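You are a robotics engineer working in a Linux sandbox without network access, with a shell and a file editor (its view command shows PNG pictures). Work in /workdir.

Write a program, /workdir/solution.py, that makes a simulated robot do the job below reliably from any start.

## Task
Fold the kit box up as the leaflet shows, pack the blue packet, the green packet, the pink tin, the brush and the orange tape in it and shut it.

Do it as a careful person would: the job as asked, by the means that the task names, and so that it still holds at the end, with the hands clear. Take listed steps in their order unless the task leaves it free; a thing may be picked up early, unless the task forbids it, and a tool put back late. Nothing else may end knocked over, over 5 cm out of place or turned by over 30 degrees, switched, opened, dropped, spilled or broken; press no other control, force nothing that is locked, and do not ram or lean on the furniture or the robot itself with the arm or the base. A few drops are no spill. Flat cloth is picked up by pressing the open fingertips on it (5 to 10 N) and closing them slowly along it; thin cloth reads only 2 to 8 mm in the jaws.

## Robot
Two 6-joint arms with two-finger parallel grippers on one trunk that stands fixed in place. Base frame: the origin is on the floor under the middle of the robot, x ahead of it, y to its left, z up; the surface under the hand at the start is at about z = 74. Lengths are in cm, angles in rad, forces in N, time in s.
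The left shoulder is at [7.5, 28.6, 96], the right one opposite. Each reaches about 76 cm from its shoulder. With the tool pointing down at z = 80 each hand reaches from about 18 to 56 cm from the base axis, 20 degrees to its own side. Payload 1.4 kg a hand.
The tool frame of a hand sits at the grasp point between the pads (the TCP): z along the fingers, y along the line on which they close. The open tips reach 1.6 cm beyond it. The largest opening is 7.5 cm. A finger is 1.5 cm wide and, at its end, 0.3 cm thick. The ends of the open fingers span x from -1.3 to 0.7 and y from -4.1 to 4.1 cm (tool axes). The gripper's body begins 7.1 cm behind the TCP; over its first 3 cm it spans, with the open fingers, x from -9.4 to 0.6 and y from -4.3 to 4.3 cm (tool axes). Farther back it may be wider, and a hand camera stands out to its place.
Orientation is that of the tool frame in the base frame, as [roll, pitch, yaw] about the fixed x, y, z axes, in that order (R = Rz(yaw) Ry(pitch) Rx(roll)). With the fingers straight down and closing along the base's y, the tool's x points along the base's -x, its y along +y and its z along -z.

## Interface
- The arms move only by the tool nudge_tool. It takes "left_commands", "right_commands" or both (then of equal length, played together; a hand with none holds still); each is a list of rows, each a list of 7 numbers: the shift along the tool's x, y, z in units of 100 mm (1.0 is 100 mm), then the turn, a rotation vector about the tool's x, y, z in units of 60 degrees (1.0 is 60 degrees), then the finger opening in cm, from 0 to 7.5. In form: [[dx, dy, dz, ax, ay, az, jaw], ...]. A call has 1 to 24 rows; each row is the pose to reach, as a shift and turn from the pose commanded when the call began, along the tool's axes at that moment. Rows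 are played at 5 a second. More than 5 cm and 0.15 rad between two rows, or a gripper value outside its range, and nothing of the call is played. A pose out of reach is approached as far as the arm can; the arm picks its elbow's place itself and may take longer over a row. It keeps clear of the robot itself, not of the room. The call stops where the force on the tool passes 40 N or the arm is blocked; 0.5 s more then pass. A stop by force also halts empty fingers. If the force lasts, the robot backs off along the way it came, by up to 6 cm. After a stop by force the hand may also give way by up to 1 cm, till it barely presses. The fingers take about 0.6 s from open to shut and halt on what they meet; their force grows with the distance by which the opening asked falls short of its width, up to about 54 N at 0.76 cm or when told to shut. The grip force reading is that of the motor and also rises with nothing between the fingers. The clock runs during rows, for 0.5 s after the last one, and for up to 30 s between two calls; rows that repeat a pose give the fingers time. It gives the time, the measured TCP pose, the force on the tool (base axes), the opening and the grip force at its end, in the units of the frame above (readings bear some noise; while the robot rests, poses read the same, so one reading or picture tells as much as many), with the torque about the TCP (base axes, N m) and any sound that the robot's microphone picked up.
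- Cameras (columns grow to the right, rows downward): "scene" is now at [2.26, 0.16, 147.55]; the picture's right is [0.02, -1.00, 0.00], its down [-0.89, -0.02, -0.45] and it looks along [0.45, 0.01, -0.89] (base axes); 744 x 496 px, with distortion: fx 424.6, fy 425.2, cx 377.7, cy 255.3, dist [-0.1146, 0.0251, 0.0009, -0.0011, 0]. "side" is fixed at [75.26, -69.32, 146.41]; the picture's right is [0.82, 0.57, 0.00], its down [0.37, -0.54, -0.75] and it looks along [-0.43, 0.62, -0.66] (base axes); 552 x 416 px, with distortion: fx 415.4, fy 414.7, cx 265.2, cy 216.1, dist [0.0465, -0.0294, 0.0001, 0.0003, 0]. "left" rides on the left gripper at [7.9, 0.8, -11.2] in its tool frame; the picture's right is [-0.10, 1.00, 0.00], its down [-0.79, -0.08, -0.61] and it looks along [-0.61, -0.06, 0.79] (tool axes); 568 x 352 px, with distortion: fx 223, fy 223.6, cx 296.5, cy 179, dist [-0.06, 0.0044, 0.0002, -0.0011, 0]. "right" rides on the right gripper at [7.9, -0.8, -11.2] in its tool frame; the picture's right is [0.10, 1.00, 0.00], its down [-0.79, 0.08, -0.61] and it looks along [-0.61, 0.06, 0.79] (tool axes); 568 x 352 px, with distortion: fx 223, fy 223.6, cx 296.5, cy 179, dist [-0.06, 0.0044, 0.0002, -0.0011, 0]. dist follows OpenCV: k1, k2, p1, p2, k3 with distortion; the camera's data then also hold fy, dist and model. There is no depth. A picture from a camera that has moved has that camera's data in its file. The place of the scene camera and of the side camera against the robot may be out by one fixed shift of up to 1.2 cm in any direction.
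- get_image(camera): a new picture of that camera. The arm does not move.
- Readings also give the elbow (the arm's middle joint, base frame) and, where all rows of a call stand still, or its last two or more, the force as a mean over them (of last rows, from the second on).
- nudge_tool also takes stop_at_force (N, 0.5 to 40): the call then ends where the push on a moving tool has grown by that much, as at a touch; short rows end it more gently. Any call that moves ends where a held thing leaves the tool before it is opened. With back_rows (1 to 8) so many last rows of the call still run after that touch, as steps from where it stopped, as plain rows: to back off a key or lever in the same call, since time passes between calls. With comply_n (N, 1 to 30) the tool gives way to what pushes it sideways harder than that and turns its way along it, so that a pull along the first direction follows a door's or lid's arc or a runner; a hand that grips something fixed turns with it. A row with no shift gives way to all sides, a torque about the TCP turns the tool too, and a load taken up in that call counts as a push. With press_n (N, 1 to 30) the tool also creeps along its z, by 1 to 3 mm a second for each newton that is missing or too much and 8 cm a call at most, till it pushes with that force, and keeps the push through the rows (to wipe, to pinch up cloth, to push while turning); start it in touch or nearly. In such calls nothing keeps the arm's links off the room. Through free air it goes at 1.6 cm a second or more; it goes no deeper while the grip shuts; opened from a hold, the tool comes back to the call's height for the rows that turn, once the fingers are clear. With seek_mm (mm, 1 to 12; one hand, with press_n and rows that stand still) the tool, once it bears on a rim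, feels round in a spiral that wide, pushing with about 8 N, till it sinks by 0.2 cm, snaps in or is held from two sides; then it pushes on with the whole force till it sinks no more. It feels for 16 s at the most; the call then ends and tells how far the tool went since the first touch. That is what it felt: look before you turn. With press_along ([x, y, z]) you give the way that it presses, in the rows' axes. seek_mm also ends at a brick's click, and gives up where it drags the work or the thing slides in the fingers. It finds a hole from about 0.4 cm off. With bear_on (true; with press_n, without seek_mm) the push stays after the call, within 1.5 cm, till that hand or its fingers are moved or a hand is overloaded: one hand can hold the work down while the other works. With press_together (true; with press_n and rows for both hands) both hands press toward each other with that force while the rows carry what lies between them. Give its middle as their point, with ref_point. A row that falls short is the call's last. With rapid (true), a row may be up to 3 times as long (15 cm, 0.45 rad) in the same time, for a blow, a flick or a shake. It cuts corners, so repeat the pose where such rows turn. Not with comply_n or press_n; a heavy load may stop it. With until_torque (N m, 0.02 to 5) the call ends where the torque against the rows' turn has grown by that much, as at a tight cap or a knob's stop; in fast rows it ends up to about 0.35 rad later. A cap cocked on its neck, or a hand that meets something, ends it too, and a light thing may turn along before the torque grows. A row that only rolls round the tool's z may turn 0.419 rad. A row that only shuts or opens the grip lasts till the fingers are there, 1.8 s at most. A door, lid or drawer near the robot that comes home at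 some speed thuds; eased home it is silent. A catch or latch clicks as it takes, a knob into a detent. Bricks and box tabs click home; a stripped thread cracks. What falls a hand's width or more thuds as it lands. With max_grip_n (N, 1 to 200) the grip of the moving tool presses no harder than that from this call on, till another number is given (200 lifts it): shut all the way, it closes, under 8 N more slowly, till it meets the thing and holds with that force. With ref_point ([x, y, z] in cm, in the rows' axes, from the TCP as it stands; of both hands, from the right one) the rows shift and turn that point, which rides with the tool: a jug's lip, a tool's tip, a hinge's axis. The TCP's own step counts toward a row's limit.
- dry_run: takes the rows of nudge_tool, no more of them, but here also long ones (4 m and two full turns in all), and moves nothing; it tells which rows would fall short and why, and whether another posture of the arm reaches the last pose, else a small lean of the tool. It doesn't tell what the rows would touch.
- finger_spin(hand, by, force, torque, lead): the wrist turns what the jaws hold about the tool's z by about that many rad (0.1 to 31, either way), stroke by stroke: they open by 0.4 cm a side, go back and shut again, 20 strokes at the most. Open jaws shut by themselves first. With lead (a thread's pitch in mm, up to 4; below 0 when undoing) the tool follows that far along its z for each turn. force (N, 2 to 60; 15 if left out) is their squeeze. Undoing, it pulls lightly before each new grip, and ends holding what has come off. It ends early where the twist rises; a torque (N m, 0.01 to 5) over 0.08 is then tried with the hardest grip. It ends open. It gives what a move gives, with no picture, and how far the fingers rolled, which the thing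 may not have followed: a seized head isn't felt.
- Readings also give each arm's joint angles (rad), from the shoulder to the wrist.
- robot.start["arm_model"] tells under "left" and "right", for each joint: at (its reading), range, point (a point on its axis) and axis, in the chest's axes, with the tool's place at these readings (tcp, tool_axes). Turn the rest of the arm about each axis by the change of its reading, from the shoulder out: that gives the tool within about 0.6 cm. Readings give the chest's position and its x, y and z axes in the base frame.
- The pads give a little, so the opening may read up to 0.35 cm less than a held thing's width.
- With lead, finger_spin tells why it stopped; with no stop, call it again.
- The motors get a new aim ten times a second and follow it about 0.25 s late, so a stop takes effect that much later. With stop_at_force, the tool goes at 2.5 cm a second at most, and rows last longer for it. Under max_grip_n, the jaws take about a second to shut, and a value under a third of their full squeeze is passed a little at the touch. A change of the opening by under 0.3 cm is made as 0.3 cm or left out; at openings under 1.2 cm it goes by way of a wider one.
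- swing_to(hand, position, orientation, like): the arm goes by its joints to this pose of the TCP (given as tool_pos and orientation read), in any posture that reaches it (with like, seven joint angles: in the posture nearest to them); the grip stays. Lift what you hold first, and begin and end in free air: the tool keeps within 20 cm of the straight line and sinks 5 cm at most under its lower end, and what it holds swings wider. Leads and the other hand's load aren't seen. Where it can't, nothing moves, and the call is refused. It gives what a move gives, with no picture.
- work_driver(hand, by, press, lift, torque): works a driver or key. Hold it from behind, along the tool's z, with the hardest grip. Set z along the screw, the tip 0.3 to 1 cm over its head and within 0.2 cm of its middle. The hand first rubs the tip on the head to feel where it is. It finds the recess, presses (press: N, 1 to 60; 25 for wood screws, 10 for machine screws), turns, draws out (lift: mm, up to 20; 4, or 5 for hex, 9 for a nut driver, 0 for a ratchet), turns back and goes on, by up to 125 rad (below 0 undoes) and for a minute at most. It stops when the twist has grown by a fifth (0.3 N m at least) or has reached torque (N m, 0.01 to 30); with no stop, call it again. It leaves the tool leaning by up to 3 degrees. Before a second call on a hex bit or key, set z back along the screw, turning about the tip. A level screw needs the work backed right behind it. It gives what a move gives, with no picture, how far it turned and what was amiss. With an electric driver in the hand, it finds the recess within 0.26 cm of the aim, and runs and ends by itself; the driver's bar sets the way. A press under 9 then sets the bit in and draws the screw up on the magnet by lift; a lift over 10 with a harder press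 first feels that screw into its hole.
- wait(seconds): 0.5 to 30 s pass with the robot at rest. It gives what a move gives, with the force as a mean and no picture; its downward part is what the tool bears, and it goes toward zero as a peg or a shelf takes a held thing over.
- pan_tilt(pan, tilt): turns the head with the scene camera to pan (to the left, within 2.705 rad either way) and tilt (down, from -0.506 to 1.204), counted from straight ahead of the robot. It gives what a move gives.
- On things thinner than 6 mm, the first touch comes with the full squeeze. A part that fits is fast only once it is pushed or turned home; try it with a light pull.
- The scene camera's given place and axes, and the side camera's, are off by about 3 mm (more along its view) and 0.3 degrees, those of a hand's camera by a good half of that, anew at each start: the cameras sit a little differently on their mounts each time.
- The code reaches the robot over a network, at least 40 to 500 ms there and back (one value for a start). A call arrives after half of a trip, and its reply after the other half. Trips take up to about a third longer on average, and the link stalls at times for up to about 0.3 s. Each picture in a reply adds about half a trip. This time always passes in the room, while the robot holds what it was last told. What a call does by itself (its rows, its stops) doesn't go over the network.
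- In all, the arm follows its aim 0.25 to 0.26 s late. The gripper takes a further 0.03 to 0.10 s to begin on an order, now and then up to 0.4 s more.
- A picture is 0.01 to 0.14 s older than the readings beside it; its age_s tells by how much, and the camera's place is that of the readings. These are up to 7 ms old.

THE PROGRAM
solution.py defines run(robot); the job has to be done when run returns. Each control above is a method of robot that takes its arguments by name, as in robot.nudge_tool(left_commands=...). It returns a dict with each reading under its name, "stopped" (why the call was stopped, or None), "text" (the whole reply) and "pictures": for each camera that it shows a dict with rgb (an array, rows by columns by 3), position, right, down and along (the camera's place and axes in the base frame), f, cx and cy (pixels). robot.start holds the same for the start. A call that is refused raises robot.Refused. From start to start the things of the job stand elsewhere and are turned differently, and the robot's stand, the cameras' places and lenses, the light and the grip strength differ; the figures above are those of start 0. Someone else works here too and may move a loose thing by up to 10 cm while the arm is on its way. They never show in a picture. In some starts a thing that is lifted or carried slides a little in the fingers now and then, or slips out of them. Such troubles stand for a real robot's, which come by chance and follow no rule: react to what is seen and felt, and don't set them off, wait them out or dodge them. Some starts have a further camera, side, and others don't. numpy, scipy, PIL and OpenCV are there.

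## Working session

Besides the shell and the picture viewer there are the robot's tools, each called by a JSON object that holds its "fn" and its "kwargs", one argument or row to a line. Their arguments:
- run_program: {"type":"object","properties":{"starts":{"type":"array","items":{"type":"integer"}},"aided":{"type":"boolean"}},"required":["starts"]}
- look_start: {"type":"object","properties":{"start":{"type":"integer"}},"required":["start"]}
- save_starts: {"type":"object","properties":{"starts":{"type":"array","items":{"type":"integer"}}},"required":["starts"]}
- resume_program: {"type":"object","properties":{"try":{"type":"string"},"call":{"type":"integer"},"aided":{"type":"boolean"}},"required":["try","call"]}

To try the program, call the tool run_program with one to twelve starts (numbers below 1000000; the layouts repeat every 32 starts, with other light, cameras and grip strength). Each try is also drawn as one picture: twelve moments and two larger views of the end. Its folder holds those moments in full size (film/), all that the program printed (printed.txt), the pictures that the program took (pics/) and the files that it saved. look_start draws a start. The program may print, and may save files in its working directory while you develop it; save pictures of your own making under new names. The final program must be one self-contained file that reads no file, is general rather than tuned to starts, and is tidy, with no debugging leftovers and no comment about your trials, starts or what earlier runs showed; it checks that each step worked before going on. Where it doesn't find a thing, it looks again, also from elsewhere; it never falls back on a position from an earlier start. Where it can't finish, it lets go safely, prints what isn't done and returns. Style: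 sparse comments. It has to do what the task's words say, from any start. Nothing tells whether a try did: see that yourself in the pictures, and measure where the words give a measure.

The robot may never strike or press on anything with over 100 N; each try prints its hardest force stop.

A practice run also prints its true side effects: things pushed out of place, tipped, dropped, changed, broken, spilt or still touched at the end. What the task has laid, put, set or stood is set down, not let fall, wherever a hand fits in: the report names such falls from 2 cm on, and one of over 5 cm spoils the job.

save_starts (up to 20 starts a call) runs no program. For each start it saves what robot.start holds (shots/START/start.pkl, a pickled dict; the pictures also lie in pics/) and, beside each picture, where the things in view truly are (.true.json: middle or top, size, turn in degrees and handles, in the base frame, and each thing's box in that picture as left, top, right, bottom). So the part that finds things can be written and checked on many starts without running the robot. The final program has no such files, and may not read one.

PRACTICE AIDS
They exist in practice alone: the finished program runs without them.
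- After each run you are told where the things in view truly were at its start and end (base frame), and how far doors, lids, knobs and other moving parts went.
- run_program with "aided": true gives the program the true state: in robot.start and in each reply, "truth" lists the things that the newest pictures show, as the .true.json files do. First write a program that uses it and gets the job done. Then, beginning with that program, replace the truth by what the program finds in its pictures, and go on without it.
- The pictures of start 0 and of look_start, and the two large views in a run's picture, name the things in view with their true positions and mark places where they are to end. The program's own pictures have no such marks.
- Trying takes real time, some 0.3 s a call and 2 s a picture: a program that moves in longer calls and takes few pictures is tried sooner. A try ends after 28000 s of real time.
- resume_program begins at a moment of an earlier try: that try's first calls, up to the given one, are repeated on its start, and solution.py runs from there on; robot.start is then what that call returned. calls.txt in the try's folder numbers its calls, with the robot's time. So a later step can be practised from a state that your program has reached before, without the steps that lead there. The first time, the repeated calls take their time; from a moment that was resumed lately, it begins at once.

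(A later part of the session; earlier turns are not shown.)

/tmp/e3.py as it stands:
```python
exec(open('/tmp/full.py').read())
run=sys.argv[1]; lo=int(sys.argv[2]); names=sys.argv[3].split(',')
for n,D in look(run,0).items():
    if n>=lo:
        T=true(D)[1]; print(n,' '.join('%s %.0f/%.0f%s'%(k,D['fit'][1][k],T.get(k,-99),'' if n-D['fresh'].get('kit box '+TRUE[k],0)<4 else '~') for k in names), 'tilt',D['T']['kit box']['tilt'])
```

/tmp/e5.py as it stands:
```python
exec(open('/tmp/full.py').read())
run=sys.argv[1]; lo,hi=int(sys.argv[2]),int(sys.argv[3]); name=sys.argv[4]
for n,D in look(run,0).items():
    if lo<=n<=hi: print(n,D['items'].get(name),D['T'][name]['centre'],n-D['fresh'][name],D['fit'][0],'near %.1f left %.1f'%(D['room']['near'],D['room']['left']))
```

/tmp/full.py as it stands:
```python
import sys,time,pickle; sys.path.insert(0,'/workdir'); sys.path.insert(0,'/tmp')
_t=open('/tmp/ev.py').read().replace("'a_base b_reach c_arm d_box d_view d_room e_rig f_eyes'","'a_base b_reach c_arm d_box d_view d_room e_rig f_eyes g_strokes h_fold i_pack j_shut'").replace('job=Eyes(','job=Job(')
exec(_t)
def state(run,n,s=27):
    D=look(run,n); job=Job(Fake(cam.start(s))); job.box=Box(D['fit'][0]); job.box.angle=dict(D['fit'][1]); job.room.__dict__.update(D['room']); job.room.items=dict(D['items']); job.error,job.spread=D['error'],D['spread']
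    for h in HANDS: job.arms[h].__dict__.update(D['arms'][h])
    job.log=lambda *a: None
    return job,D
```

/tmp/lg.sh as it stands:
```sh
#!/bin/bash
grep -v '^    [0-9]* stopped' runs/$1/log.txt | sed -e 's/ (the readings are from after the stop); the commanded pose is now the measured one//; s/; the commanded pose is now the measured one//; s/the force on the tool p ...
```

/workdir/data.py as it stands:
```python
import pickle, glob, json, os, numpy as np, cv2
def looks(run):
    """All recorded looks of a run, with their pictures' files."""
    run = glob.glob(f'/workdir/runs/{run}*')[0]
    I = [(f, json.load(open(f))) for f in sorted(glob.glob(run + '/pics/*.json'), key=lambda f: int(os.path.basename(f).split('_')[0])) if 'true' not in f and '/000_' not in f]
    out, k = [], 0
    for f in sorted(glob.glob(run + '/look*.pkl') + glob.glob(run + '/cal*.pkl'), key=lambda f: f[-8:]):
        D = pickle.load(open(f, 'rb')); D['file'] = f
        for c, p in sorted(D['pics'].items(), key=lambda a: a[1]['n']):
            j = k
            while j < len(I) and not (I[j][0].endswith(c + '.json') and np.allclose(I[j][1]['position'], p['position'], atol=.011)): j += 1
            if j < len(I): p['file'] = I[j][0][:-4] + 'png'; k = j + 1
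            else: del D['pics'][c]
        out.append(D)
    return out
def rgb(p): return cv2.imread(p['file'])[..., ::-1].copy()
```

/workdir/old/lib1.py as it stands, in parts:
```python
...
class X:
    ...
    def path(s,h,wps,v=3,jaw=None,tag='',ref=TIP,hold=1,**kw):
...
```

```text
truly, at the start (base frame, cm): kit box middle [48.4, -6.0, 74.1], turned 6.0 degrees; blue packet middle [55.9, -34.0, 74.9], turned -132.0 degrees; kit box inside top [48.3, -5.8, 74.3], turned 6.0 degrees; green packet middle [46.2, -47.1, 74.9], turned -34.0 degrees; pink tin middle [68.1, -36.1, 74.8], turned 173.0 degrees; brush middle [43.4, 50.3, 74.9], turned -57.0 degrees; orange tape middle [42.3, 34.6, 74.9], turned 94.0 degrees; kit box lid flap middle [45.0, 27.5, 74.1], turned to 0.0 degrees (shut 90.0, open 0.0); kit box left lid wing middle [34.4, 16.0, 74.1], turned to 0.0 degrees (shut 90.0, open 0.0); kit box lid middle [46.1, 16.8, 74.1], turned to 0.0 degrees (shut 90.0, open 0.0); kit box left front ear middle [36.9, -19.0, 74.1], turned to -0.0 degrees (shut 90.0, open 0.0); kit box inner wall middle [50.1, -23.4, 74.1], turned to -0.0 degrees (shut 90.0, open 0.0); kit box wall top middle [49.8, -20.6, 74.1], turned to -0.0 degrees (shut 90.0, open 0.0); kit box right lid wing middle [57.7, 18.3, 74.1], turned to 0.0 degrees (shut 90.0, open 0.0)
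truly, at the end (base frame, cm): kit box middle [44.9, -5.1, 74.1], turned 3.0 degrees; blue packet middle [38.8, -1.3, 75.2], turned -85.0 degrees; kit box inside top [44.9, -4.9, 74.3], turned 3.0 degrees; pink tin middle [48.2, -7.8, 75.1], turned -93.0 degrees; brush middle [44.6, -1.6, 75.2], turned 93.0 degrees; orange tape middle [41.2, -8.5, 75.2], turned -83.0 degrees; kit box left front ear middle [38.2, -14.3, 76.7], turned to 89.6 degrees (shut 90.0, open 0.0); kit box wall top middle [45.4, -13.9, 79.3], turned to 86.2 degrees (shut 90.0, open 0.0); kit box front wall middle [45.4, -14.2, 76.7], turned to 89.5 degrees (shut 90.0, open 0.0); kit box inner wall middle [45.4, -13.5, 76.8], turned to 93.2 degrees (shut 90.0, open 0.0); kit box lid flap middle [45.4, -13.1, 76.7], turned to 85.6 degrees (shut 90.0, open 0.0); kit box left side middle [34.8, -5.6, 76.7], turned to 89.6 degrees (shut 90.0, open 0.0); kit box left lid wing middle [35.2, -5.2, 77.0], turned to 89.5 degrees (shut 90.0, open 0.0)
truly, parts that move: kit box lid flap turns from 90 (shut) to 0 (open) degrees: 0 at the start, 0 to 123.9 on the way, 85.6 at the end; kit box left lid wing turns from 90 (shut) to 0 (open) degrees: 0 at the start, 0 to 172 on the way, 89.5 at the end; kit box lid turns from 90 (shut) to 0 (open) degrees: 0 at the start, -1 to 94.4 on the way, 93.9 at the end; kit box left front ear turns from 90 (shut) to 0 (open) degrees: -0 at the start, -36.9 to 168.2 on the way, 89.6 at the end; kit box inner wall turns from 90 (shut) to 0 (open) degrees: -0 at the start, -0.3 to 124.6 on the way, 93.2 at the end; kit box wall top turns from 90 (shut) to 0 (open) degrees: -0 at the start, -2.8 to 88 on the way, 86.2 at the end; kit box right lid wing turns from 90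 (shut) to 0 (open) degrees: 0 at the start, 0 to 172 on the way, 91.9 at the end; kit box front wall turns from 90 (shut) to 0 (open) degrees: -0 at the start, -1 to 93.2 on the way, 89.5 at the end

start 112: the program ran to its end; ended at 1854 s after 795 calls; force stops 1, the hardest at 40 N; side effects: none; picture: runs/137_start112/film.png
truly, at the start (base frame, cm): kit box middle [50.7, -9.8, 74.1], turned 23.0 degrees; blue packet middle [42.8, -36.9, 74.9], turned -142.0 degrees; kit box inside top [50.6, -9.6, 74.3], turned 23.0 degrees; green packet middle [78.0, -31.6, 74.9], turned 78.0 degrees; pink tin middle [52.1, -37.9, 74.8], turned 66.0 degrees; brush middle [57.2, 32.4, 74.9], turned 28.0 degrees; orange tape middle [46.0, 47.1, 74.9], turned 151.0 degrees; kit box lid flap middle [37.5, 21.2, 74.1], turned to 0.0 degrees (shut 90.0, open 0.0); kit box left front ear middle [43.6, -25.6, 74.1], turned to -0.0 degrees (shut 90.0, open 0.0); kit box lid middle [41.7, 11.3, 74.1], turned to -0.0 degrees (shut 90.0, open 0.0); kit box right lid wing middle [52.3, 16.2, 74.1], turned to 0.0 degrees (shut 90.0, open 0.0); kit box left lid wing middle [30.8, 7.1, 74.1], turned to 0.0 degrees (shut 90.0, open 0.0)
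truly, at the end (base frame, cm): kit box middle [44.6, -7.8, 74.1], turned -1.0 degrees; blue packet middle [38.8, -3.4, 75.2], turned -89.0 degrees; kit box inside top [44.6, -7.7, 74.3], turned -1.0 degrees; green packet middle [49.2, -3.3, 75.2], turned -90.0 degrees; pink tin middle [47.6, -11.4, 75.1], turned 66.0 degrees; brush middle [44.1, -4.4, 75.2], turned -91.0 degrees; orange tape middle [39.8, -10.8, 75.2], turned -33.0 degrees; kit box left front ear middle [37.3, -16.6, 76.7], turned to 89.6 degrees (shut 90.0, open 0.0); kit box wall top middle [44.5, -16.7, 79.3], turned to 81.7 degrees (shut 90.0, open 0.0); kit box front wall middle [44.5, -17.0, 76.7], turned to 89.5 degrees (shut 90.0, open 0.0); kit box inner wall middle [44.5, -16.3, 76.8], turned to 97.4 degrees (shut 90.0, open 0.0); kit box lid flap middle [44.5, -15.9, 76.5], turned to 85.3 degrees (shut 90.0, open 0.0); kit box left side middle [34.5, -7.7, 76.7], turned to 89.7 degrees (shut 90.0, open 0.0); kit box left lid wing middle [34.9, -7.3, 76.9], turned to 89.9 degrees (shut 90.0, open 0.0); kit box right front ear middle [51.7, -16.8, 76.7], turned to 89.6 degrees (shut 90.0, open 0.0)
truly, parts that move: kit box lid flap turns from 90 (shut) to 0 (open) degrees: 0 at the start, 0 to 124.6 on the way, 85.3 at the end; kit box left front ear turns from 90 (shut) to 0 (open) degrees: -0 at the start, -14.3 to 168.1 on the way, 89.6 at the end; kit box lid turns from 90 (shut) to 0 (open) degrees: -0 at the start, -0.2 to 94.6 on the way, 94.5 at the end; kit box right lid wing turns from 90 (shut) to 0 (open) degrees: 0 at the start, -0.4 to 172 on the way, 93.3 at the end; kit box left lid wing turns from 90 (shut) to 0 (open) degrees: 0 at the start, 0 to 172 on the way, 89.9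 at the end; kit box left side turns from 90 (shut) to 0 (open) degrees: 0 at the start, 0 to 144.5 on the way, 89.7 at the end; kit box back wall turns from 90 (shut) to 0 (open) degrees: -0 at the start, -1.7 to 90.5 on the way, 87.6 at the end; kit box right back ear turns from 90 (shut) to 0 (open) degrees: 0 at the start, -36.8 to 154.4 on the way, 89.4 at the end

start 126: the program ran to its end; ended at 1416 s after 707 calls; force stops 0; side effects: none; picture: runs/137_start126/film.png
truly, at the start (base frame, cm): kit box middle [46.7, 8.3, 74.1], turned -176.0 degrees; blue packet middle [37.9, -36.4, 74.9], turned 12.0 degrees; kit box inside top [46.7, 8.2, 74.3], turned -176.0 degrees; green packet middle [51.3, -35.0, 74.9], turned 3.0 degrees; pink tin middle [61.0, -31.7, 74.8], turned 164.0 degrees; brush middle [50.4, 57.9, 74.9], turned 32.0 degrees; orange tape middle [36.7, 47.9, 74.9], turned 125.0 degrees; clamp bar middle [60.0, -64.0, 74.5], turned 0.0 degrees; kit box lid flap middle [48.7, -25.3, 74.1], turned to 0.0 degrees (shut 90.0, open 0.0); kit box inner wall middle [45.6, 25.8, 74.1], turned to -0.0 degrees (shut 90.0, open 0.0); kit box wall top middle [45.7, 22.9, 74.1], turned to -0.0 degrees (shut 90.0, open 0.0); purple swatch middle [51.0, -81.0, 74.4], turned -90.0 degrees; kit box right front ear middle [33.2, 19.3, 74.1], turned to -0.0 degrees (shut 90.0, open 0.0); kit box right lid wing middle [36.4, -15.6, 74.1], turned to 0.0 degrees (shut 90.0, open 0.0); kit box front wall middle [45.9, 20.0, 74.1], turned to -0.0 degrees (shut 90.0, open 0.0); kit box lid middle [48.1, -14.5, 74.1], turned to 0.0 degrees (shut 90.0, open 0.0)
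truly, at the end (base frame, cm): kit box middle [44.1, -4.1, 74.1], turned 8.0 degrees; blue packet middle [37.6, -1.5, 75.2], turned 100.0 degrees; kit box inside top [44.0, -4.0, 74.3], turned 8.0 degrees; green packet middle [48.0, 0.3, 75.2], turned 100.0 degrees; pink tin middle [47.3, -6.4, 75.1], turned -97.0 degrees; brush middle [43.3, -1.3, 75.2], turned -82.0 degrees; orange tape middle [40.7, -8.3, 75.2], turned -60.0 degrees; kit box left front ear middle [38.2, -13.9, 76.7], turned to 89.6 degrees (shut 90.0, open 0.0); kit box wall top middle [45.4, -12.9, 79.3], turned to 89.2 degrees (shut 90.0, open 0.0); kit box front wall middle [45.4, -13.2, 76.7], turned to 89.5 degrees (shut 90.0, open 0.0); kit box inner wall middle [45.3, -12.5, 76.8], turned to 91.1 degrees (shut 90.0, open 0.0); kit box lid flap middle [45.2, -12.1, 76.6], turned to 84.4 degrees (shut 90.0, open 0.0); kit box left side middle [34.0, -5.6, 76.7], turned to 89.6 degrees (shut 90.0, open 0.0); kit box left lid wing middle [34.4, -5.1, 77.0], turned to 90.1 degrees (shut 90.0, open 0.0)
truly, parts that move: kit box lid flap turns from 90 (shut) to 0 (open) degrees: 0 at the start, 0 to 121.3 on the way, 84.4 at the end; kit box inner wall turns from 90 (shut) to 0 (open) degrees: -0 at the start, -0.2 to 122.7 on the way, 91.1 at the end; kit box wall top turns from 90 (shut) to 0 (open) degrees: -0 at the start, -2.1 to 89.4 on the way, 89.2 at the end; kit box right front ear turns from 90 (shut) to 0 (open) degrees: -0 at the start, -38.8 to 160 on the way, 89.6 at the end; kit box right lid wing turns from 90 (shut) to 0 (open) degrees: 0 at the start, 0 to 172 on the way, 92.5 at the end; kit box front wall turns from 90 (shut) to 0 (open) degrees: -0 at the start, -0.9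 to 91.5 on the way, 89.5 at the end; kit box lid turns from 90 (shut) to 0 (open) degrees: 0 at the start, -1.7 to 94.5 on the way, 94.2 at the end; kit box right side turns from 90 (shut) to 0 (open) degrees: 0 at the start, 0 to 150.6 on the way, 89.6 at the end

start 98: the program ran to its end; ended at 1551 s after 707 calls; force stops 0; side effects: none; picture: runs/137_start98/film.png
truly, at the start (base frame, cm): kit box middle [47.6, -2.0, 74.1], turned -12.0 degrees; blue packet middle [62.6, -43.4, 74.9], turned -2.0 degrees; kit box inside top [47.6, -1.8, 74.3], turned -12.0 degrees; green packet middle [55.2, -33.0, 74.9], turned -62.0 degrees; pink tin middle [64.6, -27.5, 74.8], turned 5.0 degrees; brush middle [47.6, 49.9, 74.9], turned 17.0 degrees; orange tape middle [41.3, 35.8, 74.9], turned 69.0 degrees; kit box left back ear middle [37.6, 12.1, 74.1], turned to 0.0 degrees (shut 90.0, open 0.0); kit box left side middle [35.2, 0.7, 74.1], turned to 0.0 degrees (shut 90.0, open 0.0); kit box left lid wing middle [41.1, 23.2, 74.1], turned to 0.0 degrees (shut 90.0, open 0.0); kit box back wall middle [50.1, 9.5, 74.1], turned to -0.0 degrees (shut 90.0, open 0.0); kit box left front ear middle [32.7, -10.8, 74.1], turned to -0.0 degrees (shut 90.0, open 0.0); kit box lid middle [52.4, 20.4, 74.1], turned to 0.0 degrees (shut 90.0, open 0.0); kit box front wall middle [45.1, -13.4, 74.1], turned to -0.0 degrees (shut 90.0, open 0.0); kit box lid flap middle [54.7, 30.9, 74.1], turned to 0.0 degrees (shut 90.0, open 0.0); kit box wall top middle [44.5, -16.3, 74.1], turned to -0.0 degrees (shut 90.0, open 0.0)
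truly, at the end (base frame, cm): kit box middle [41.8, -0.4, 74.1], turned 2.0 degrees; blue packet middle [35.0, 2.9, 75.2], turned 92.0 degrees; kit box inside top [41.8, -0.3, 74.3], turned 2.0 degrees; green packet middle [46.4, 8.6, 75.2], turned 51.0 degrees; pink tin middle [42.5, 4.6, 75.1], turned 72.0 degrees; brush middle [38.7, 4.7, 75.2], turned -89.0 degrees; orange tape middle [37.7, -3.9, 75.2], turned -116.0 degrees; kit box lid flap middle [40.6, 32.2, 76.0], turned to 58.6 degrees (shut 90.0, open 0.0); kit box left lid wing middle [31.3, 22.5, 76.1], turned to 92.2 degrees (shut 90.0, open 0.0); kit box lid middle [41.0, 22.5, 74.1], turned to -0.0 degrees (shut 90.0, open 0.0); kit box right lid wing middle [50.5, 23.2, 76.1], turned to 93.6 degrees (shut 90.0, open 0.0); kit box left back ear middle [34.1, 8.3, 76.8], turned to 85.6 degrees (shut 90.0, open 0.0); kit box left front ear middle [34.8, -9.5, 76.8], turned to 89.6 degrees (shut 90.0, open 0.0); kit box back wall middle [41.4, 11.3, 74.1], turned to 0.0 degrees (shut 90.0, open 0.0); kit box wall top middle [42.1, -9.3, 79.3], turned to 84.8 degrees (shut 90.0, open 0.0); kit box front wall middle [42.1, -9.6, 76.7], turned to 89.5 degrees (shut 90.0, open 0.0)
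truly, parts that move: kit box left back ear turns from 90 (shut) to 0 (open) degrees: 0 at the start, -46 to 163.4 on the way, 85.6 at the end; kit box left side turns from 90 (shut) to 0 (open) degrees: 0 at the start, 0 to 152.8 on the way, 88.9 at the end; kit box left lid wing turns from 90 (shut) to 0 (open) degrees: 0 at the start, 0 to 172 on the way, 92.2 at the end; kit box back wall turns from 90 (shut) to 0 (open) degrees: -0 at the start, -2.1 to 2.5 on the way, 0 at the end; kit box left front ear turns from 90 (shut) to 0 (open) degrees: -0 at the start, -46 to 167.7 on the way, 89.6 at the end; kit box lid turns from 90 (shut) to 0 (open) degrees: 0 at the start, -0.4 to 1.6 on the way, -0 at the end; kit box front wall turns from 90 (shut) to 0 (open) degrees: -0 at the start, -1.2 to 91.4 on the way, 89.5 at the end; kit box lid flap turns from 90 (shut) to 0 (open) degrees: 0 at the start, 0 to 115.8 on the way, 58.6 at the end

start 99: the program ran to its end; ended at 1322 s after 661 calls; force stops 0; side effects: none; picture: runs/137_start99/film.png
truly, at the start (base frame, cm): kit box middle [44.7, 6.4, 74.1], turned 29.0 degrees; blue packet middle [58.7, -17.9, 74.9], turned 159.0 degrees; kit box inside top [44.7, 6.5, 74.3], turned 29.0 degrees; green packet middle [40.0, -28.0, 74.9], turned 11.0 degrees; pink tin middle [49.2, -23.3, 74.8], turned -157.0 degrees; brush middle [38.1, 48.6, 74.9], turned 140.0 degrees; orange tape middle [46.8, 42.7, 74.9], turned -171.0 degrees; kit box left back ear middle [28.0, 10.5, 74.1], turned to 0.0 degrees (shut 90.0, open 0.0); kit box left lid wing middle [23.3, 21.1, 74.1], turned to 0.0 degrees (shut 90.0, open 0.0); kit box back wall middle [39.1, 16.6, 74.1], turned to -0.0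 degrees (shut 90.0, open 0.0); kit box lid middle [33.7, 26.4, 74.1], turned to 0.0 degrees (shut 90.0, open 0.0); kit box left side middle [33.6, 0.2, 74.1], turned to 0.0 degrees (shut 90.0, open 0.0); kit box lid flap middle [28.5, 35.9, 74.1], turned to 0.0 degrees (shut 90.0, open 0.0); kit box right lid wing middle [43.8, 32.4, 74.1], turned to 0.0 degrees (shut 90.0, open 0.0); kit box right back ear middle [50.2, 22.7, 74.1], turned to 0.0 degrees (shut 90.0, open 0.0); clamp bar middle [60.0, -64.0, 74.5], turned 0.0 degrees
truly, at the end (base frame, cm): kit box middle [42.9, -1.2, 74.1], turned 7.0 degrees; blue packet middle [36.6, 2.0, 75.2], turned -82.0 degrees; kit box inside top [42.8, -1.0, 74.3], turned 7.0 degrees; green packet middle [46.8, 3.1, 75.2], turned 98.0 degrees; pink tin middle [46.1, -3.9, 75.1], turned -63.0 degrees; brush middle [41.8, 2.4, 75.2], turned 97.0 degrees; orange tape middle [38.5, -5.8, 75.2], turned 106.0 degrees; kit box left front ear middle [36.8, -10.9, 76.7], turned to 89.6 degrees (shut 90.0, open 0.0); kit box wall top middle [43.9, -10.0, 79.3], turned to 86.1 degrees (shut 90.0, open 0.0); kit box front wall middle [44.0, -10.3, 76.7], turned to 89.5 degrees (shut 90.0, open 0.0); kit box inner wall middle [43.9, -9.6, 76.8], turned to 93.1 degrees (shut 90.0, open 0.0); kit box left back ear middle [34.5, 6.7, 76.7], turned to 89.4 degrees (shut 90.0, open 0.0); kit box lid flap middle [43.8, -9.1, 76.8], turned to 86.4 degrees (shut 90.0, open 0.0); kit box back wall middle [41.7, 8.0, 76.7], turned to 87.6 degrees (shut 90.0, open 0.0)
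truly, parts that move: kit box left back ear turns from 90 (shut) to 0 (open) degrees: 0 at the start, -13.5 to 167.3 on the way, 89.4 at the end; kit box left lid wing turns from 90 (shut) to 0 (open) degrees: 0 at the start, 0 to 172 on the way, 89.2 at the end; kit box back wall turns from 90 (shut) to 0 (open) degrees: -0 at the start, -1.7 to 90.5 on the way, 87.6 at the end; kit box lid turns from 90 (shut) to 0 (open) degrees: 0 at the start, -0.2 to 94.5 on the way, 93.4 at the end; kit box left side turns from 90 (shut) to 0 (open) degrees: 0 at the start, 0 to 144.1 on the way, 89.6 at the end; kit box lid flap turns from 90 (shut) to 0 (open) degrees: 0 at the start, 0 to 127.9 on the way, 86.4 at the end; kit box right lid wing turns from 90 (shut) to 0 (open) degrees: 0 at the start, 0 to 172 on the way, 92.7 at the end; kit box right back ear turns from 90 (shut) to 0 (open) degrees: 0 at the start, -35.3 to 162.3 on the way, 89.7 at the end
```

```bash
cd /workdir; /tmp/lg.sh 137_start98 150 | sed -n '/checkpoint wings/,$p' | grep -v "^ *\(File\|\^\|~\|self\.\|try\|raise\)" | head -50; echo; /tmp/lg.sh 137_start103 150 | sed -n '/checkpoint pack/,$p' | grep -v "^ *\(File\|\^\|~\|self\.\|try\|raise\)" | head -60
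```

```text
checkpoint wings call 596
608 1334s carry r m4.3 blue packet 34 0.9 4.46 4.46 [-5.4 4.3 1 ] | [42 -2 2.] [-0.5 -0.4 0.2] be- 88/87
612 1338s packed None blue packet [-5.7 3.9] | [42 -2 2.] 
624 1367s carry r m5.0 green packet 24 0.9 3.91 3.91 [4.5 4.1 0.8] | [42 -2 2.] 
628 1372s packed None green packet [4.5 4.2] | [42 -2 2.] 
638 1396s carry r m4.1 pink tin 34 2.62 4.51 4.51 [3 -2.8 0.8] | [42 -2 2.] 
642 1400s packed None pink tin [3 -2.5] | [42 -2 2.] 
654 1430s carry l m1.1 brush 12 -0.24 2.94 2.94 [-0.4 4 0.4] | [42 -2 2.] fla 50~59
658 1435s packed None brush [-0.3 4.1] | [42 -2 2.] 
671 1471s carry l m5.0 orange tape 12 1.95 4.71 4.69 [-4.4 -3.3 0.7] | [42 -2 2.] 
675 1476s packed None orange tape [-3.8 -3.3] | [42 -2 2.] 
packing the brush: the brush is not under the hand
685 1500s review None | [42 -2 2.] 
packing the brush: the brush is not under the hand
693 1517s review None | [42 -2 2.] 
703 1541s drag r m1.8 brush [47.7 -8.3] [42.8 2.2] [38.9 4.1 1.5] [-0.4 -0.2 -0.9] | [42 -0 2.] be+ 88~49
Traceback (most recent call last):
<run_path>.Trouble: not in the box: the green packet

cpu 98

checkpoint pack call 670
686 1630s lifted l m0.9 | [48 -2 5.] [-0.1 0.5 0.3] bac 13~14 lid 12/10 w- 91/90
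699 1663s over l m5.9 | [48 -2 6.] [-0.2 0.9 0.8] sh0.72 bac 92/91 lid 54/56
705 1677s took r m0.6 | [48 -2 5.] [-0.1 1.1 0.3] lid 63/64 be+ 88/90
710 1690s cap l m3.3 3 [1.6 0 1 ] [-6.4 11.2] [-6.4 11.4] | [48 -1 5.] [-0.2 1.4 0.3] bac 92/85 lid 63/70 fla 56/77
714 1696s cap l m3.3 4 [1.6 -1.3 0.9] [-5.7 10.4] [-5.8 10.4] | [48 -1 5.] [-0.3 1.4 0.3] fla 56/97
718 1702s cap l m3.3 5 [0.7 -3 -1 ] [-4.5 9.8] [-5.1 9.5] | [48 -1 5.] [-0.3 1.4 0.3] fla 56/121
719 1703s cap l m3.3 6 [0.7 -3 -1 ] [-5.4 8.2] [-5.5 8 ] | [48 -1 5.] [-0.2 1.4 0.3] bac 92/89
723 1709s cap l m3.3 7 [2 -2.8 -0.5] [-6 6.6] [-6 6.8] | [48 -1 5.] [0.3 1.9 2.3] lid 63/82 fla 56/118
729 1727s shut None | [48 -13 2.] [-0 0.4 0.1] sh0.66 bac 82/50 lid 105/56 fla 32/70 be+ 88/87
739 stroke home 3.7 f89 t87.2 s179.2
759 1795s over l m3.1 | [49 -17 -3.] [0.4 3.1 1.9] sh0.68 bac 87~61 lid 38/61 fla 69/69 w+ 91/91
shutting the lid: the lid has fallen back
768 1818s review None | [49 -16 -6.] [0.2 3.8 0.4] sh0.70 bac 90/53 lid 24/58 fla 88/69 be+ 88~94 be- 88~94
781 stroke home 3.7 f90 t85.3 s179.2
793 1884s slide r m-0.0 [48.6 -16 -0.1] [46.8 -7.1 -0.1] | [48 -7 -4.] [0.1 4.2 -0.2] sh0.65 bac 92/47 lid 10/54 fla 98/68 be- 88/90
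 not seen 797 0.54
shutting the lid: the box is not seen where it should be
802 1906s review None | [49 -6 -4.] [0.2 4.5 -0.3] sh0.64 
813 stroke home 3.7 f89 t86.2 s179.2
831 1972s over l m3.3 | [49 -13 -1.] [0.1 0.6 0.7] bac 62/65 lid 62/59 fla 64/68 be+ 88~86 be- 88/101
shutting the lid: the lid has fallen back
840 1994s review None | [49 -14 0.] [0 0.5 1.1] bac 48~53 be+ 88~96 be- 88/90
848 stroke home 3.7 f89 t87.8 s179.2
858 2045s slide r m0.4 [48.5 -13.6 0 ] [46.6 -7.7 0.1] | [47 -8 7.] [-0.1 0.6 1.3] sh0.80 
 not seen 876 0.58
shutting the lid: the box is not seen where it should be
885 2104s review None | [48 -11 6.] [-0.4 3.6 0.7] sh0.66 bac 87~53 lid 27/58 fla 86/67 w+ 91/87 w- 91/87
 not seen 888 0.57
shutting the lid: the box is not seen where it should be
893 2125s review None | [48 -11 6.] [-0.4 3.8 0.6] sh0.61 bac 87~50 lid 19/54 fla 91/63
901 stroke home 3.7 f90 t85.2 s179.1
 not seen 904 0.46
shutting the lid: the box is not seen where it should be
 not seen 909 0.58
912 2174s review None | [48 -13 6.] [-0.3 2.6 0.7] sh0.62 bac 70/48 lid 36/52 fla 110/64 be+ 88/86
Traceback (most recent call last):
<run_path>.Trouble: shutting the lid is not done

cpu 149
```

```bash
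cd /workdir; ls runs/137_start98/look0[67]* | tr '\n' ' '| sed 's/runs.137_start98.look//g'; python3 - <<'E'
import sys; sys.path.insert(0,'/tmp'); sys.path.insert(0,'/workdir')
import data,cv2,numpy as np
def crop(run,ns,out,box):
    L={int(D['file'][-8:-4]):D for D in data.looks(run)}; ims=[]
    for n in ns:
        k=min(L,key=lambda k:abs(k-n)); im=np.ascontiguousarray(data.rgb(L[k]['pics']['scene'])[...,::-1])[box[1]:box[3],box[0]:box[2]]
        im=cv2.resize(im,None,fx=1.6,fy=1.6); cv2.putText(im,str(k),(5,15),0,.5,(0,0,255),1); ims.append(im)
    cv2.imwrite(out,np.vstack([np.hstack(ims[i:i+3]) for i in range(0,len(ims),3)]))
crop('137_start98',[675,678,685,693,696,703],'/workdir/v/a.png',(220,130,520,350))
crop('137_start103',[699,705,729,759,768,831],'/workdir/v/b.png',(250,80,600,350))
E
python3 /tmp/e5.py 137_start98 650 705 'brush' | cut -c1-150 | head -20
```

```text
0600.pkl 0607.pkl 0612.pkl 0616.pkl 0623.pkl 0628.pkl 0631.pkl 0637.pkl 0642.pkl 0646.pkl 0653.pkl 0658.pkl 0662.pkl 0670.pkl 0675.pkl 0680.pkl 0685.pkl 0688.pkl 0693.pkl 0696.pkl 0700.pkl 0703.pkl 653 None [42.0, 1.1, 83.2] 0 [42.21 -1.65  0.04] near 29.0 left 60.5
658 [42.32  2.25  1.61] [41.8, 1.9, 75.2] 0 [42.2  -1.67  0.04] near 29.0 left 60.5
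662 [47.6  -8.23 -2.99] [41.8, 1.9, 75.2] 0 [42.12 -1.65  0.04] near 29.0 left 60.5
670 [47.6  -8.23 -2.99] [41.8, 1.9, 75.2] 0 [42.15 -1.84  0.04] near 29.0 left 60.5
675 [47.6  -8.23 -2.99] [41.8, 1.9, 75.2] 0 [42.15 -1.89  0.04] near 29.0 left 60.5
680 None [41.8, 1.9, 75.2] 0 [42.15 -1.67  0.04] near 29.0 left 60.5
685 [47.54 -8.28  3.26] [41.8, 1.9, 75.2] 0 [42.12 -1.7   0.04] near 29.0 left 60.5
688 None [41.8, 1.9, 75.2] 0 [42.14 -1.74  0.04] near 29.0 left 60.5
693 [47.69 -8.31  3.23] [41.8, 1.9, 75.2] 0 [42.13 -1.72  0.04] near 29.0 left 60.5
696 None [41.8, 1.9, 75.2] 0 [42.16 -1.71  0.04] near 29.0 left 60.5
700 None [38.7, 4.7, 75.2] 0 [41.58 -0.37  0.04] near 29.0 left 60.5
703 None [38.7, 4.7, 75.2] 0 [41.58 -0.33  0.04] near 29.0 left 60.5
```

View /workdir/v/a.png

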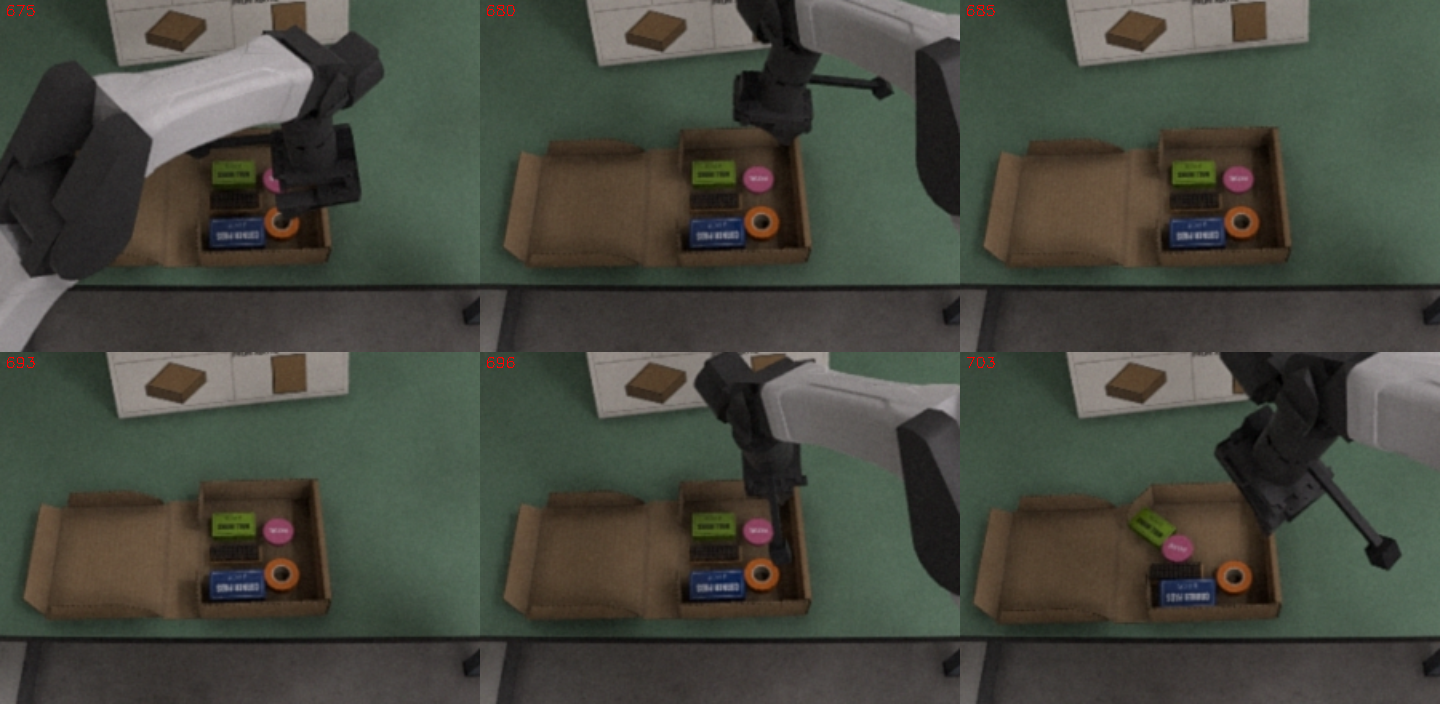

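View /workdir/v/b.png

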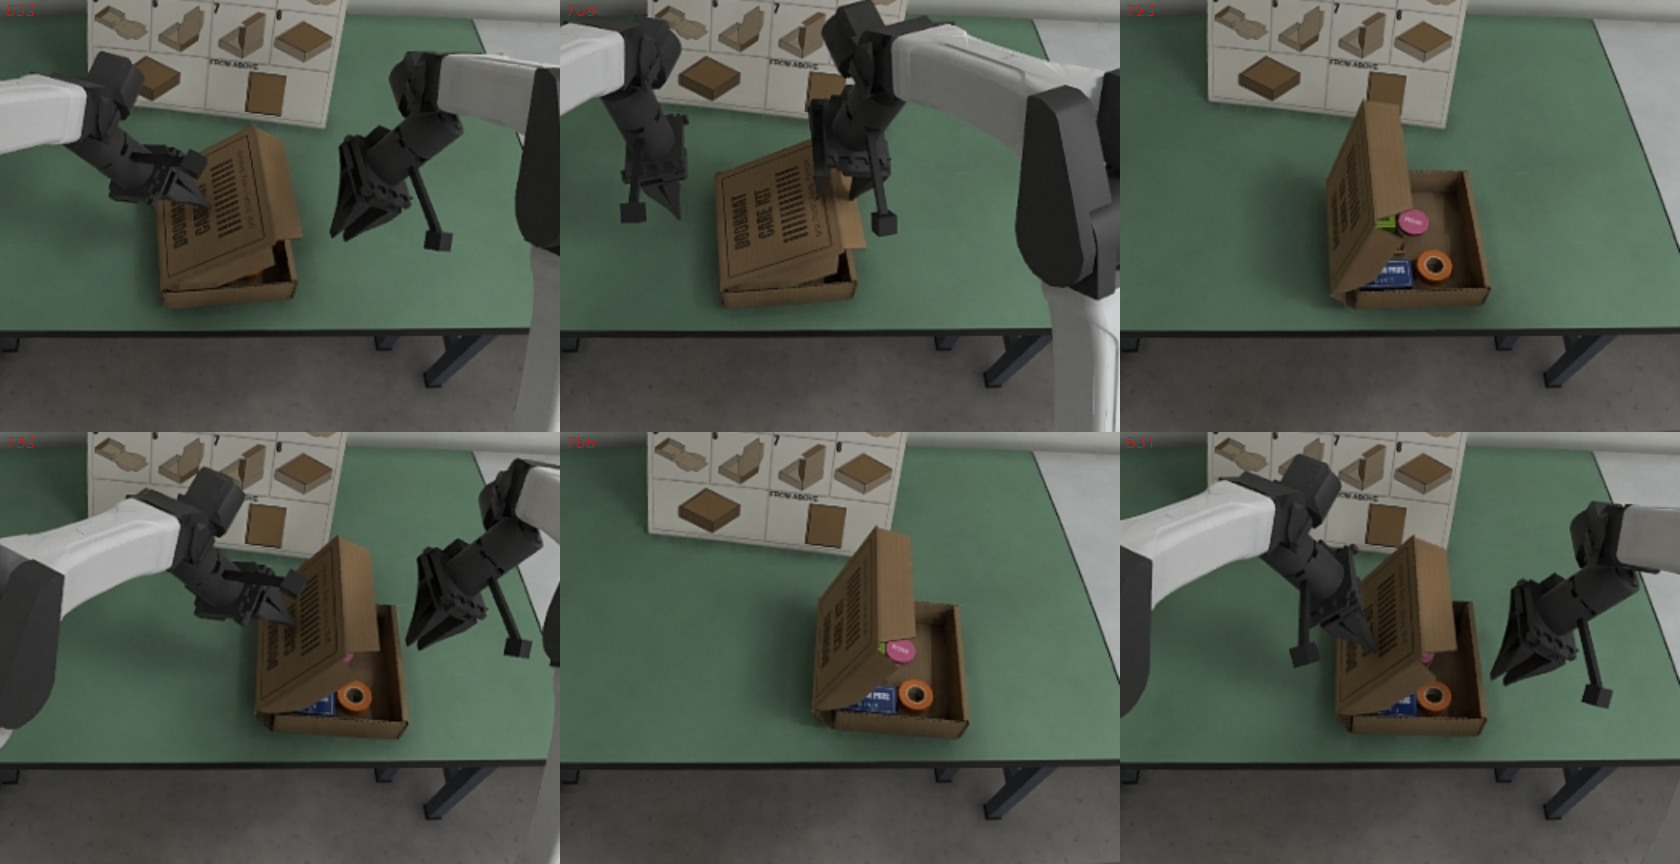

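```bash
cd /workdir; cat /tmp/e8.py; python3 /tmp/e8.py 137_start103 699 705 729 768; python3 /tmp/e3.py 137_start103 670 "back,lid,flap" | cut -c1-140 | head -30; cat src/d_view.py | sed -n 60,174p
```

```text
exec(open('/tmp/full.py').read())
ims=[]
run=sys.argv[1]
for n in map(int,sys.argv[2:]):
    D=look(run,n); job,views=setup(D); job.box.pose,job.box.angle=D['fit'][0],dict(D['fit'][1]); ims.append(show(job,views,D,1.2)); print(n,D['fit'][0],true(D)[0],D['fit'][2], {k:(round(D['fit'][1][k]),round(true(D)[1][k])) for k in WINGS+['back','lid']})
cv2.imwrite('/workdir/v/a.png',np.vstack(ims))
699 [48.01 -1.94  0.1 ] [48.2  -2.8   0.09] 0.723404255319149 {'wing+': (91, 94), 'wing-': (91, 90), 'back': (92, 90), 'lid': (54, 56)}
705 [48.07 -1.73  0.09] [48.2  -2.8   0.09] 0.8488372093023255 {'wing+': (91, 94), 'wing-': (91, 90), 'back': (92, 90), 'lid': (63, 64)}
729 [ 47.65 -13.     0.04] [ 47.7  -13.4    0.03] 0.6605504587155964 {'wing+': (91, 92), 'wing-': (91, 89), 'back': (82, 50), 'lid': (105, 56)}
768 [ 48.74 -16.23  -0.1 ] [ 48.5 -20.   -0.1] 0.7 {'wing+': (91, 91), 'wing-': (91, 89), 'back': (90, 53), 'lid': (24, 58)}
674 back 0/0~ lid 0/-0 flap 55/61 tilt 0
680 back 0/0 lid 0/-0 flap 56/61 tilt 0
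686 back 13/0~ lid 12/10 flap 57/61 tilt 0
690 back 13/0~ lid 11/10 flap 61/61 tilt 0
699 back 92/90 lid 54/56 flap 58/60 tilt 0
705 back 92/90 lid 63/64 flap 56/60 tilt 0
729 back 82/50 lid 105/56 flap 32/70 tilt 0
732 back 81/50~ lid 105/56 flap 29/70 tilt 0
741 back 46/50~ lid 61/56 flap 45/70 tilt 0
744 back 46/50~ lid 61/56 flap 50/70 tilt 0
750 back 46/50~ lid 60/56 flap 65/70 tilt 0
759 back 87/50~ lid 38/61 flap 69/69 tilt 0
768 back 90/53 lid 24/58 flap 88/69 tilt 0
771 back 90/53~ lid 17/56 flap 90/70 tilt 0
776 back 89/53~ lid 17/54 flap 93/66 tilt 0
784 back 89/48~ lid 15/54 flap 96/68 tilt 0
793 back 92/48 lid 10/54 flap 98/68 tilt 0
797 back 92/48~ lid 10/54 flap 98/68 tilt 0
802 back 94/48~ lid 6/54 flap 101/68 tilt 0
805 back 81/48~ lid 7/54 flap 101/68 tilt 0
808 back 81/48~ lid 10/54 flap 100/68 tilt 0
816 back 81/48~ lid 11/54 flap 99/68 tilt 0
822 back 84/48~ lid 17/53 flap 88/68 tilt 0
831 back 62/65 lid 62/59 flap 64/68 tilt 0
840 back 48/66~ lid 64/58 flap 63/68 tilt 0
843 back 48/66~ lid 63/58 flap 63/68 tilt 0
851 back 49/66~ lid 62/58 flap 64/68 tilt 0
858 back 48/66~ lid 61/57 flap 64/68 tilt 0
861 back 49/66~ lid 61/57 flap 64/68 tilt 0
867 back 49/66~ lid 60/57 flap 63/68 tilt 0

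    def pixels(self, points):
        x, y, z = np.moveaxis((points - self.C) @ self.R, -1, 0)
        x, y, (k1, k2, p1, p2, k3) = x / z.clip(.5), y / z.clip(.5), self.dist
        r = np.minimum(x * x + y * y, 3.5)
        g = 1 + r * (k1 + r * (k2 + r * k3)) + 9 * (z < 1)
        bent = np.stack([x * g + 2 * p1 * x * y + p2 * (r + 2 * x * x), y * g + p1 * (r + 2 * y * y) + 2 * p2 * x * y], -1)
        return bent * self.K[[0, 1], [0, 1]] + self.K[:2, 2]

    def shrouded(self, arms, shape):
        """The pixels that may show the robot."""
        balls = [np.linspace((11, -35, 87, 6.5), (11, 35, 87, 6.5), 19)]
        for arm in arms:
            tip, R = arm.pose()
            balls.append(np.c_[on_hand(SHROUD, tip, R, arm.width), SHROUD[:, 3]])
            joints = np.vstack([tip + R @ vec(-4.4, 0, -18), posture(arm.side, tip, R)[2], vec(6, 30 * arm.side, 96)])
            if arm is not self.arm:
                balls.append(np.pad(np.linspace(joints[:-1], joints[1:], 5).reshape(-1, 3), ((0, 0), (0, 1)), constant_values=7.))
        balls = np.vstack(balls)
        middle, radius = (balls[:, :3] - self.C) @ self.R, balls[:, 3]
        spare = np.sqrt(np.maximum(dot(middle, middle) - radius ** 2, 0))
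        row, column = grid(range(2, shape[0], 4), range(2, shape[1], 4))
        rays = unit(np.c_[cv2.undistortPoints(np.c_[column, row][:, None], self.K, self.dist)[:, 0], np.ones(len(row))])
        hit = ((rays @ middle.T > spare) & (spare > 2)).any(1).reshape(len(range(2, shape[0], 4)), -1)
        return cv2.resize(hit.astype(np.uint8), shape[::-1]) > 0

    def likeness(self, points, kind):
        """From -1 to 1, how much these points look like card (0) or table (1); nil where they are hidden."""
        values = pick(self.maps, self.pixels(points))
        return (2 * values[..., kind] - 1) * values[..., 3]


def outline_samples():
    """Points on the panels' edges: panel, place, outward direction, whether it is a crease."""
    rows = []
    for i, (name, panel) in enumerate(PANELS.items()):
        hinged = [p for n, p in PANELS.items() if p.parent and name in (n, p.parent)]
        for a, b in zip(panel.corners, np.roll(panel.corners, -1, 0)):
            for share in np.linspace(0, 1, 2 * int(norm(b - a) / .75) + 1)[1::2]:
                p = a + (b - a) * share
                if not (name == 'inner' and p[1] < -19.8 and 3.6 < abs(p[0]) < 7.8):
                    rows.append((i, p, cross(unit(b - a), EZ), any(abs((p - h.crease) @ h.out) < .01 and np.ptp((h.corners - p) @ h.axis)
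                                                                   >= 2 * abs(((h.corners - p) @ h.axis)).max() - np.ptp(h.corners @ h.axis)
                                                                   for h in hinged)))
    return [np.array(column) for column in zip(*rows)]


NAMES = list(PANELS)
OWNER, SPOT, OUTWARD, HINGED = outline_samples()
KIN = np.array([[other in family(name) for other in NAMES] for name in NAMES])
FENCES = np.array([np.resize([np.r_[n[:2], -n @ a] for a, b in zip(p.corners, np.roll(p.corners, -1, 0))
                              for n in [cross(unit(b - a), EZ)]], (6, 3)).T for p in PANELS.values()], np.float32)


def stacked_frames(pose, angles):
    """All panels' motions into the base frame, for an array of sets of angles."""
    frames, (Q, s) = panel_frames(dict(zip(NAMES, angles.T))), placement(pose)
    R = np.stack([np.broadcast_to(R, (len(angles), 3, 3)) for R, t in frames.values()], 1)
    t = np.stack([np.broadcast_to(t, (len(angles), 3)) for R, t in frames.values()], 1)
    return Q @ R, t @ Q.T + s


def first_hit(R, t, origin, points):
    """At what share of the way to each point its ray first meets a panel; infinite if it meets none."""
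    start = ((origin - t)[..., None, :] @ R).astype(np.float32)
    ray = (points - origin)[:, None].astype(np.float32) @ R.astype(np.float32)
    share = (CARD / 2 - start[..., 2]) / (ray[..., 2] + 1e-9)
    where = start + share[..., None] * ray
    where[..., 2] = 1
    return np.where(((where @ FENCES).max(-1) < 0) & (share > 0), share, np.inf).min(1)


class Outline:
    """The box's edges as a view would show them, for an array of sets of angles."""

    def __init__(self, view, pose, angles, chosen=slice(None)):
        frames, hinged = stacked_frames(pose, angles), HINGED[chosen]
        R, t = (a[:, OWNER[chosen]] for a in frames)
        point, out, face = turned(R, SPOT[chosen]) + t, turned(R, OUTWARD[chosen]), R[..., 2]
        face = along(-np.sign(dot(face, point - view.C)) * np.where((dot(out, point - view.C) < 0) & ~hinged, -1, 1), face)
        self.view, self.point = view, point + CARD / 2 * face
        ray = self.point - view.C
        across = cross(unit(ray), cross(out, face))
        self.normal = along(np.sign(dot(across, out + face)), unit(across + 1e-9))
        self.scale = np.maximum(ray @ view.R[:, 2], .5 * norm(ray)) / view.K[0, 0]
        hit = first_hit(*frames, view.C, self.point + along(.32 + self.scale, self.normal))
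        self.free, self.hinged = np.isinf(hit), hinged
        self.weight = ((hit - 1) * norm(ray) > -.7) * np.minimum(1, 1.3 * norm(across)) * (self.free | ~hinged | (abs(face[..., 2]) > .95))

    def evidence(self, reach):
        """For each edge point and each offset of up to so many pixels: log odds of the edge lying there."""
        first = self.view.pixels(self.point)
        step = self.view.pixels(self.point + along(self.scale, self.normal)) - first
        profile = pick(self.view.maps, first[..., None, :] + np.arange(-reach - 3., reach + 4)[:, None] * step[..., None, :])

        def at(kind, *offsets):
            return np.mean([profile[..., 3 + k:2 * reach + 4 + k, kind] for k in offsets], 0)

        inside, outside = at(0, -3, -2, -1), at(0, 1, 2, 3)
        contour = 3.5 * (inside - outside) - 1.3
        contrast = np.maximum(abs(at(2, -1, -2) - at(2, 1, 2)), 1.5 * (np.minimum(at(2, -3), at(2, 1, 2)) - at(2, -1)))
        groove = np.minimum(at(2, -3), at(2, 3)) - at(2, 0)
        within = np.where(self.hinged[:, None], groove.clip(0, .12) * 8 - .15, 1.8 * np.tanh(4 * contrast) - .4)
        within -= 2 * (np.minimum(inside, at(0, 2, 3)) < .4)
        return np.where(self.free[..., None], contour, within).clip(-1.5) * at(3, -3, 0, 3) ** 4 * self.weight[..., None]

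    def support(self, reach):
        return (self.evidence(reach) - .4 * np.linspace(-1, 1, 2 * reach + 1) ** 2 * self.weight[..., None]).max(-1).sum(-1)

    def offsets(self, reach):
        """How far out each edge is seen, in cm, and how clearly."""
        evidence = self.evidence(reach)[0]
        i = (evidence - .7 * np.linspace(-1, 1, 2 * reach + 1) ** 2).argmax(1).clip(1, 2 * reach - 1)
        a, b, c = (evidence[np.arange(len(i)), i + k] for k in (-1, 0, 1))
        return (i - reach + np.clip((a - c) / np.minimum(2 * (a - 2 * b + c), -1e-6), -.7, .7)) * self.scale[0], b
```

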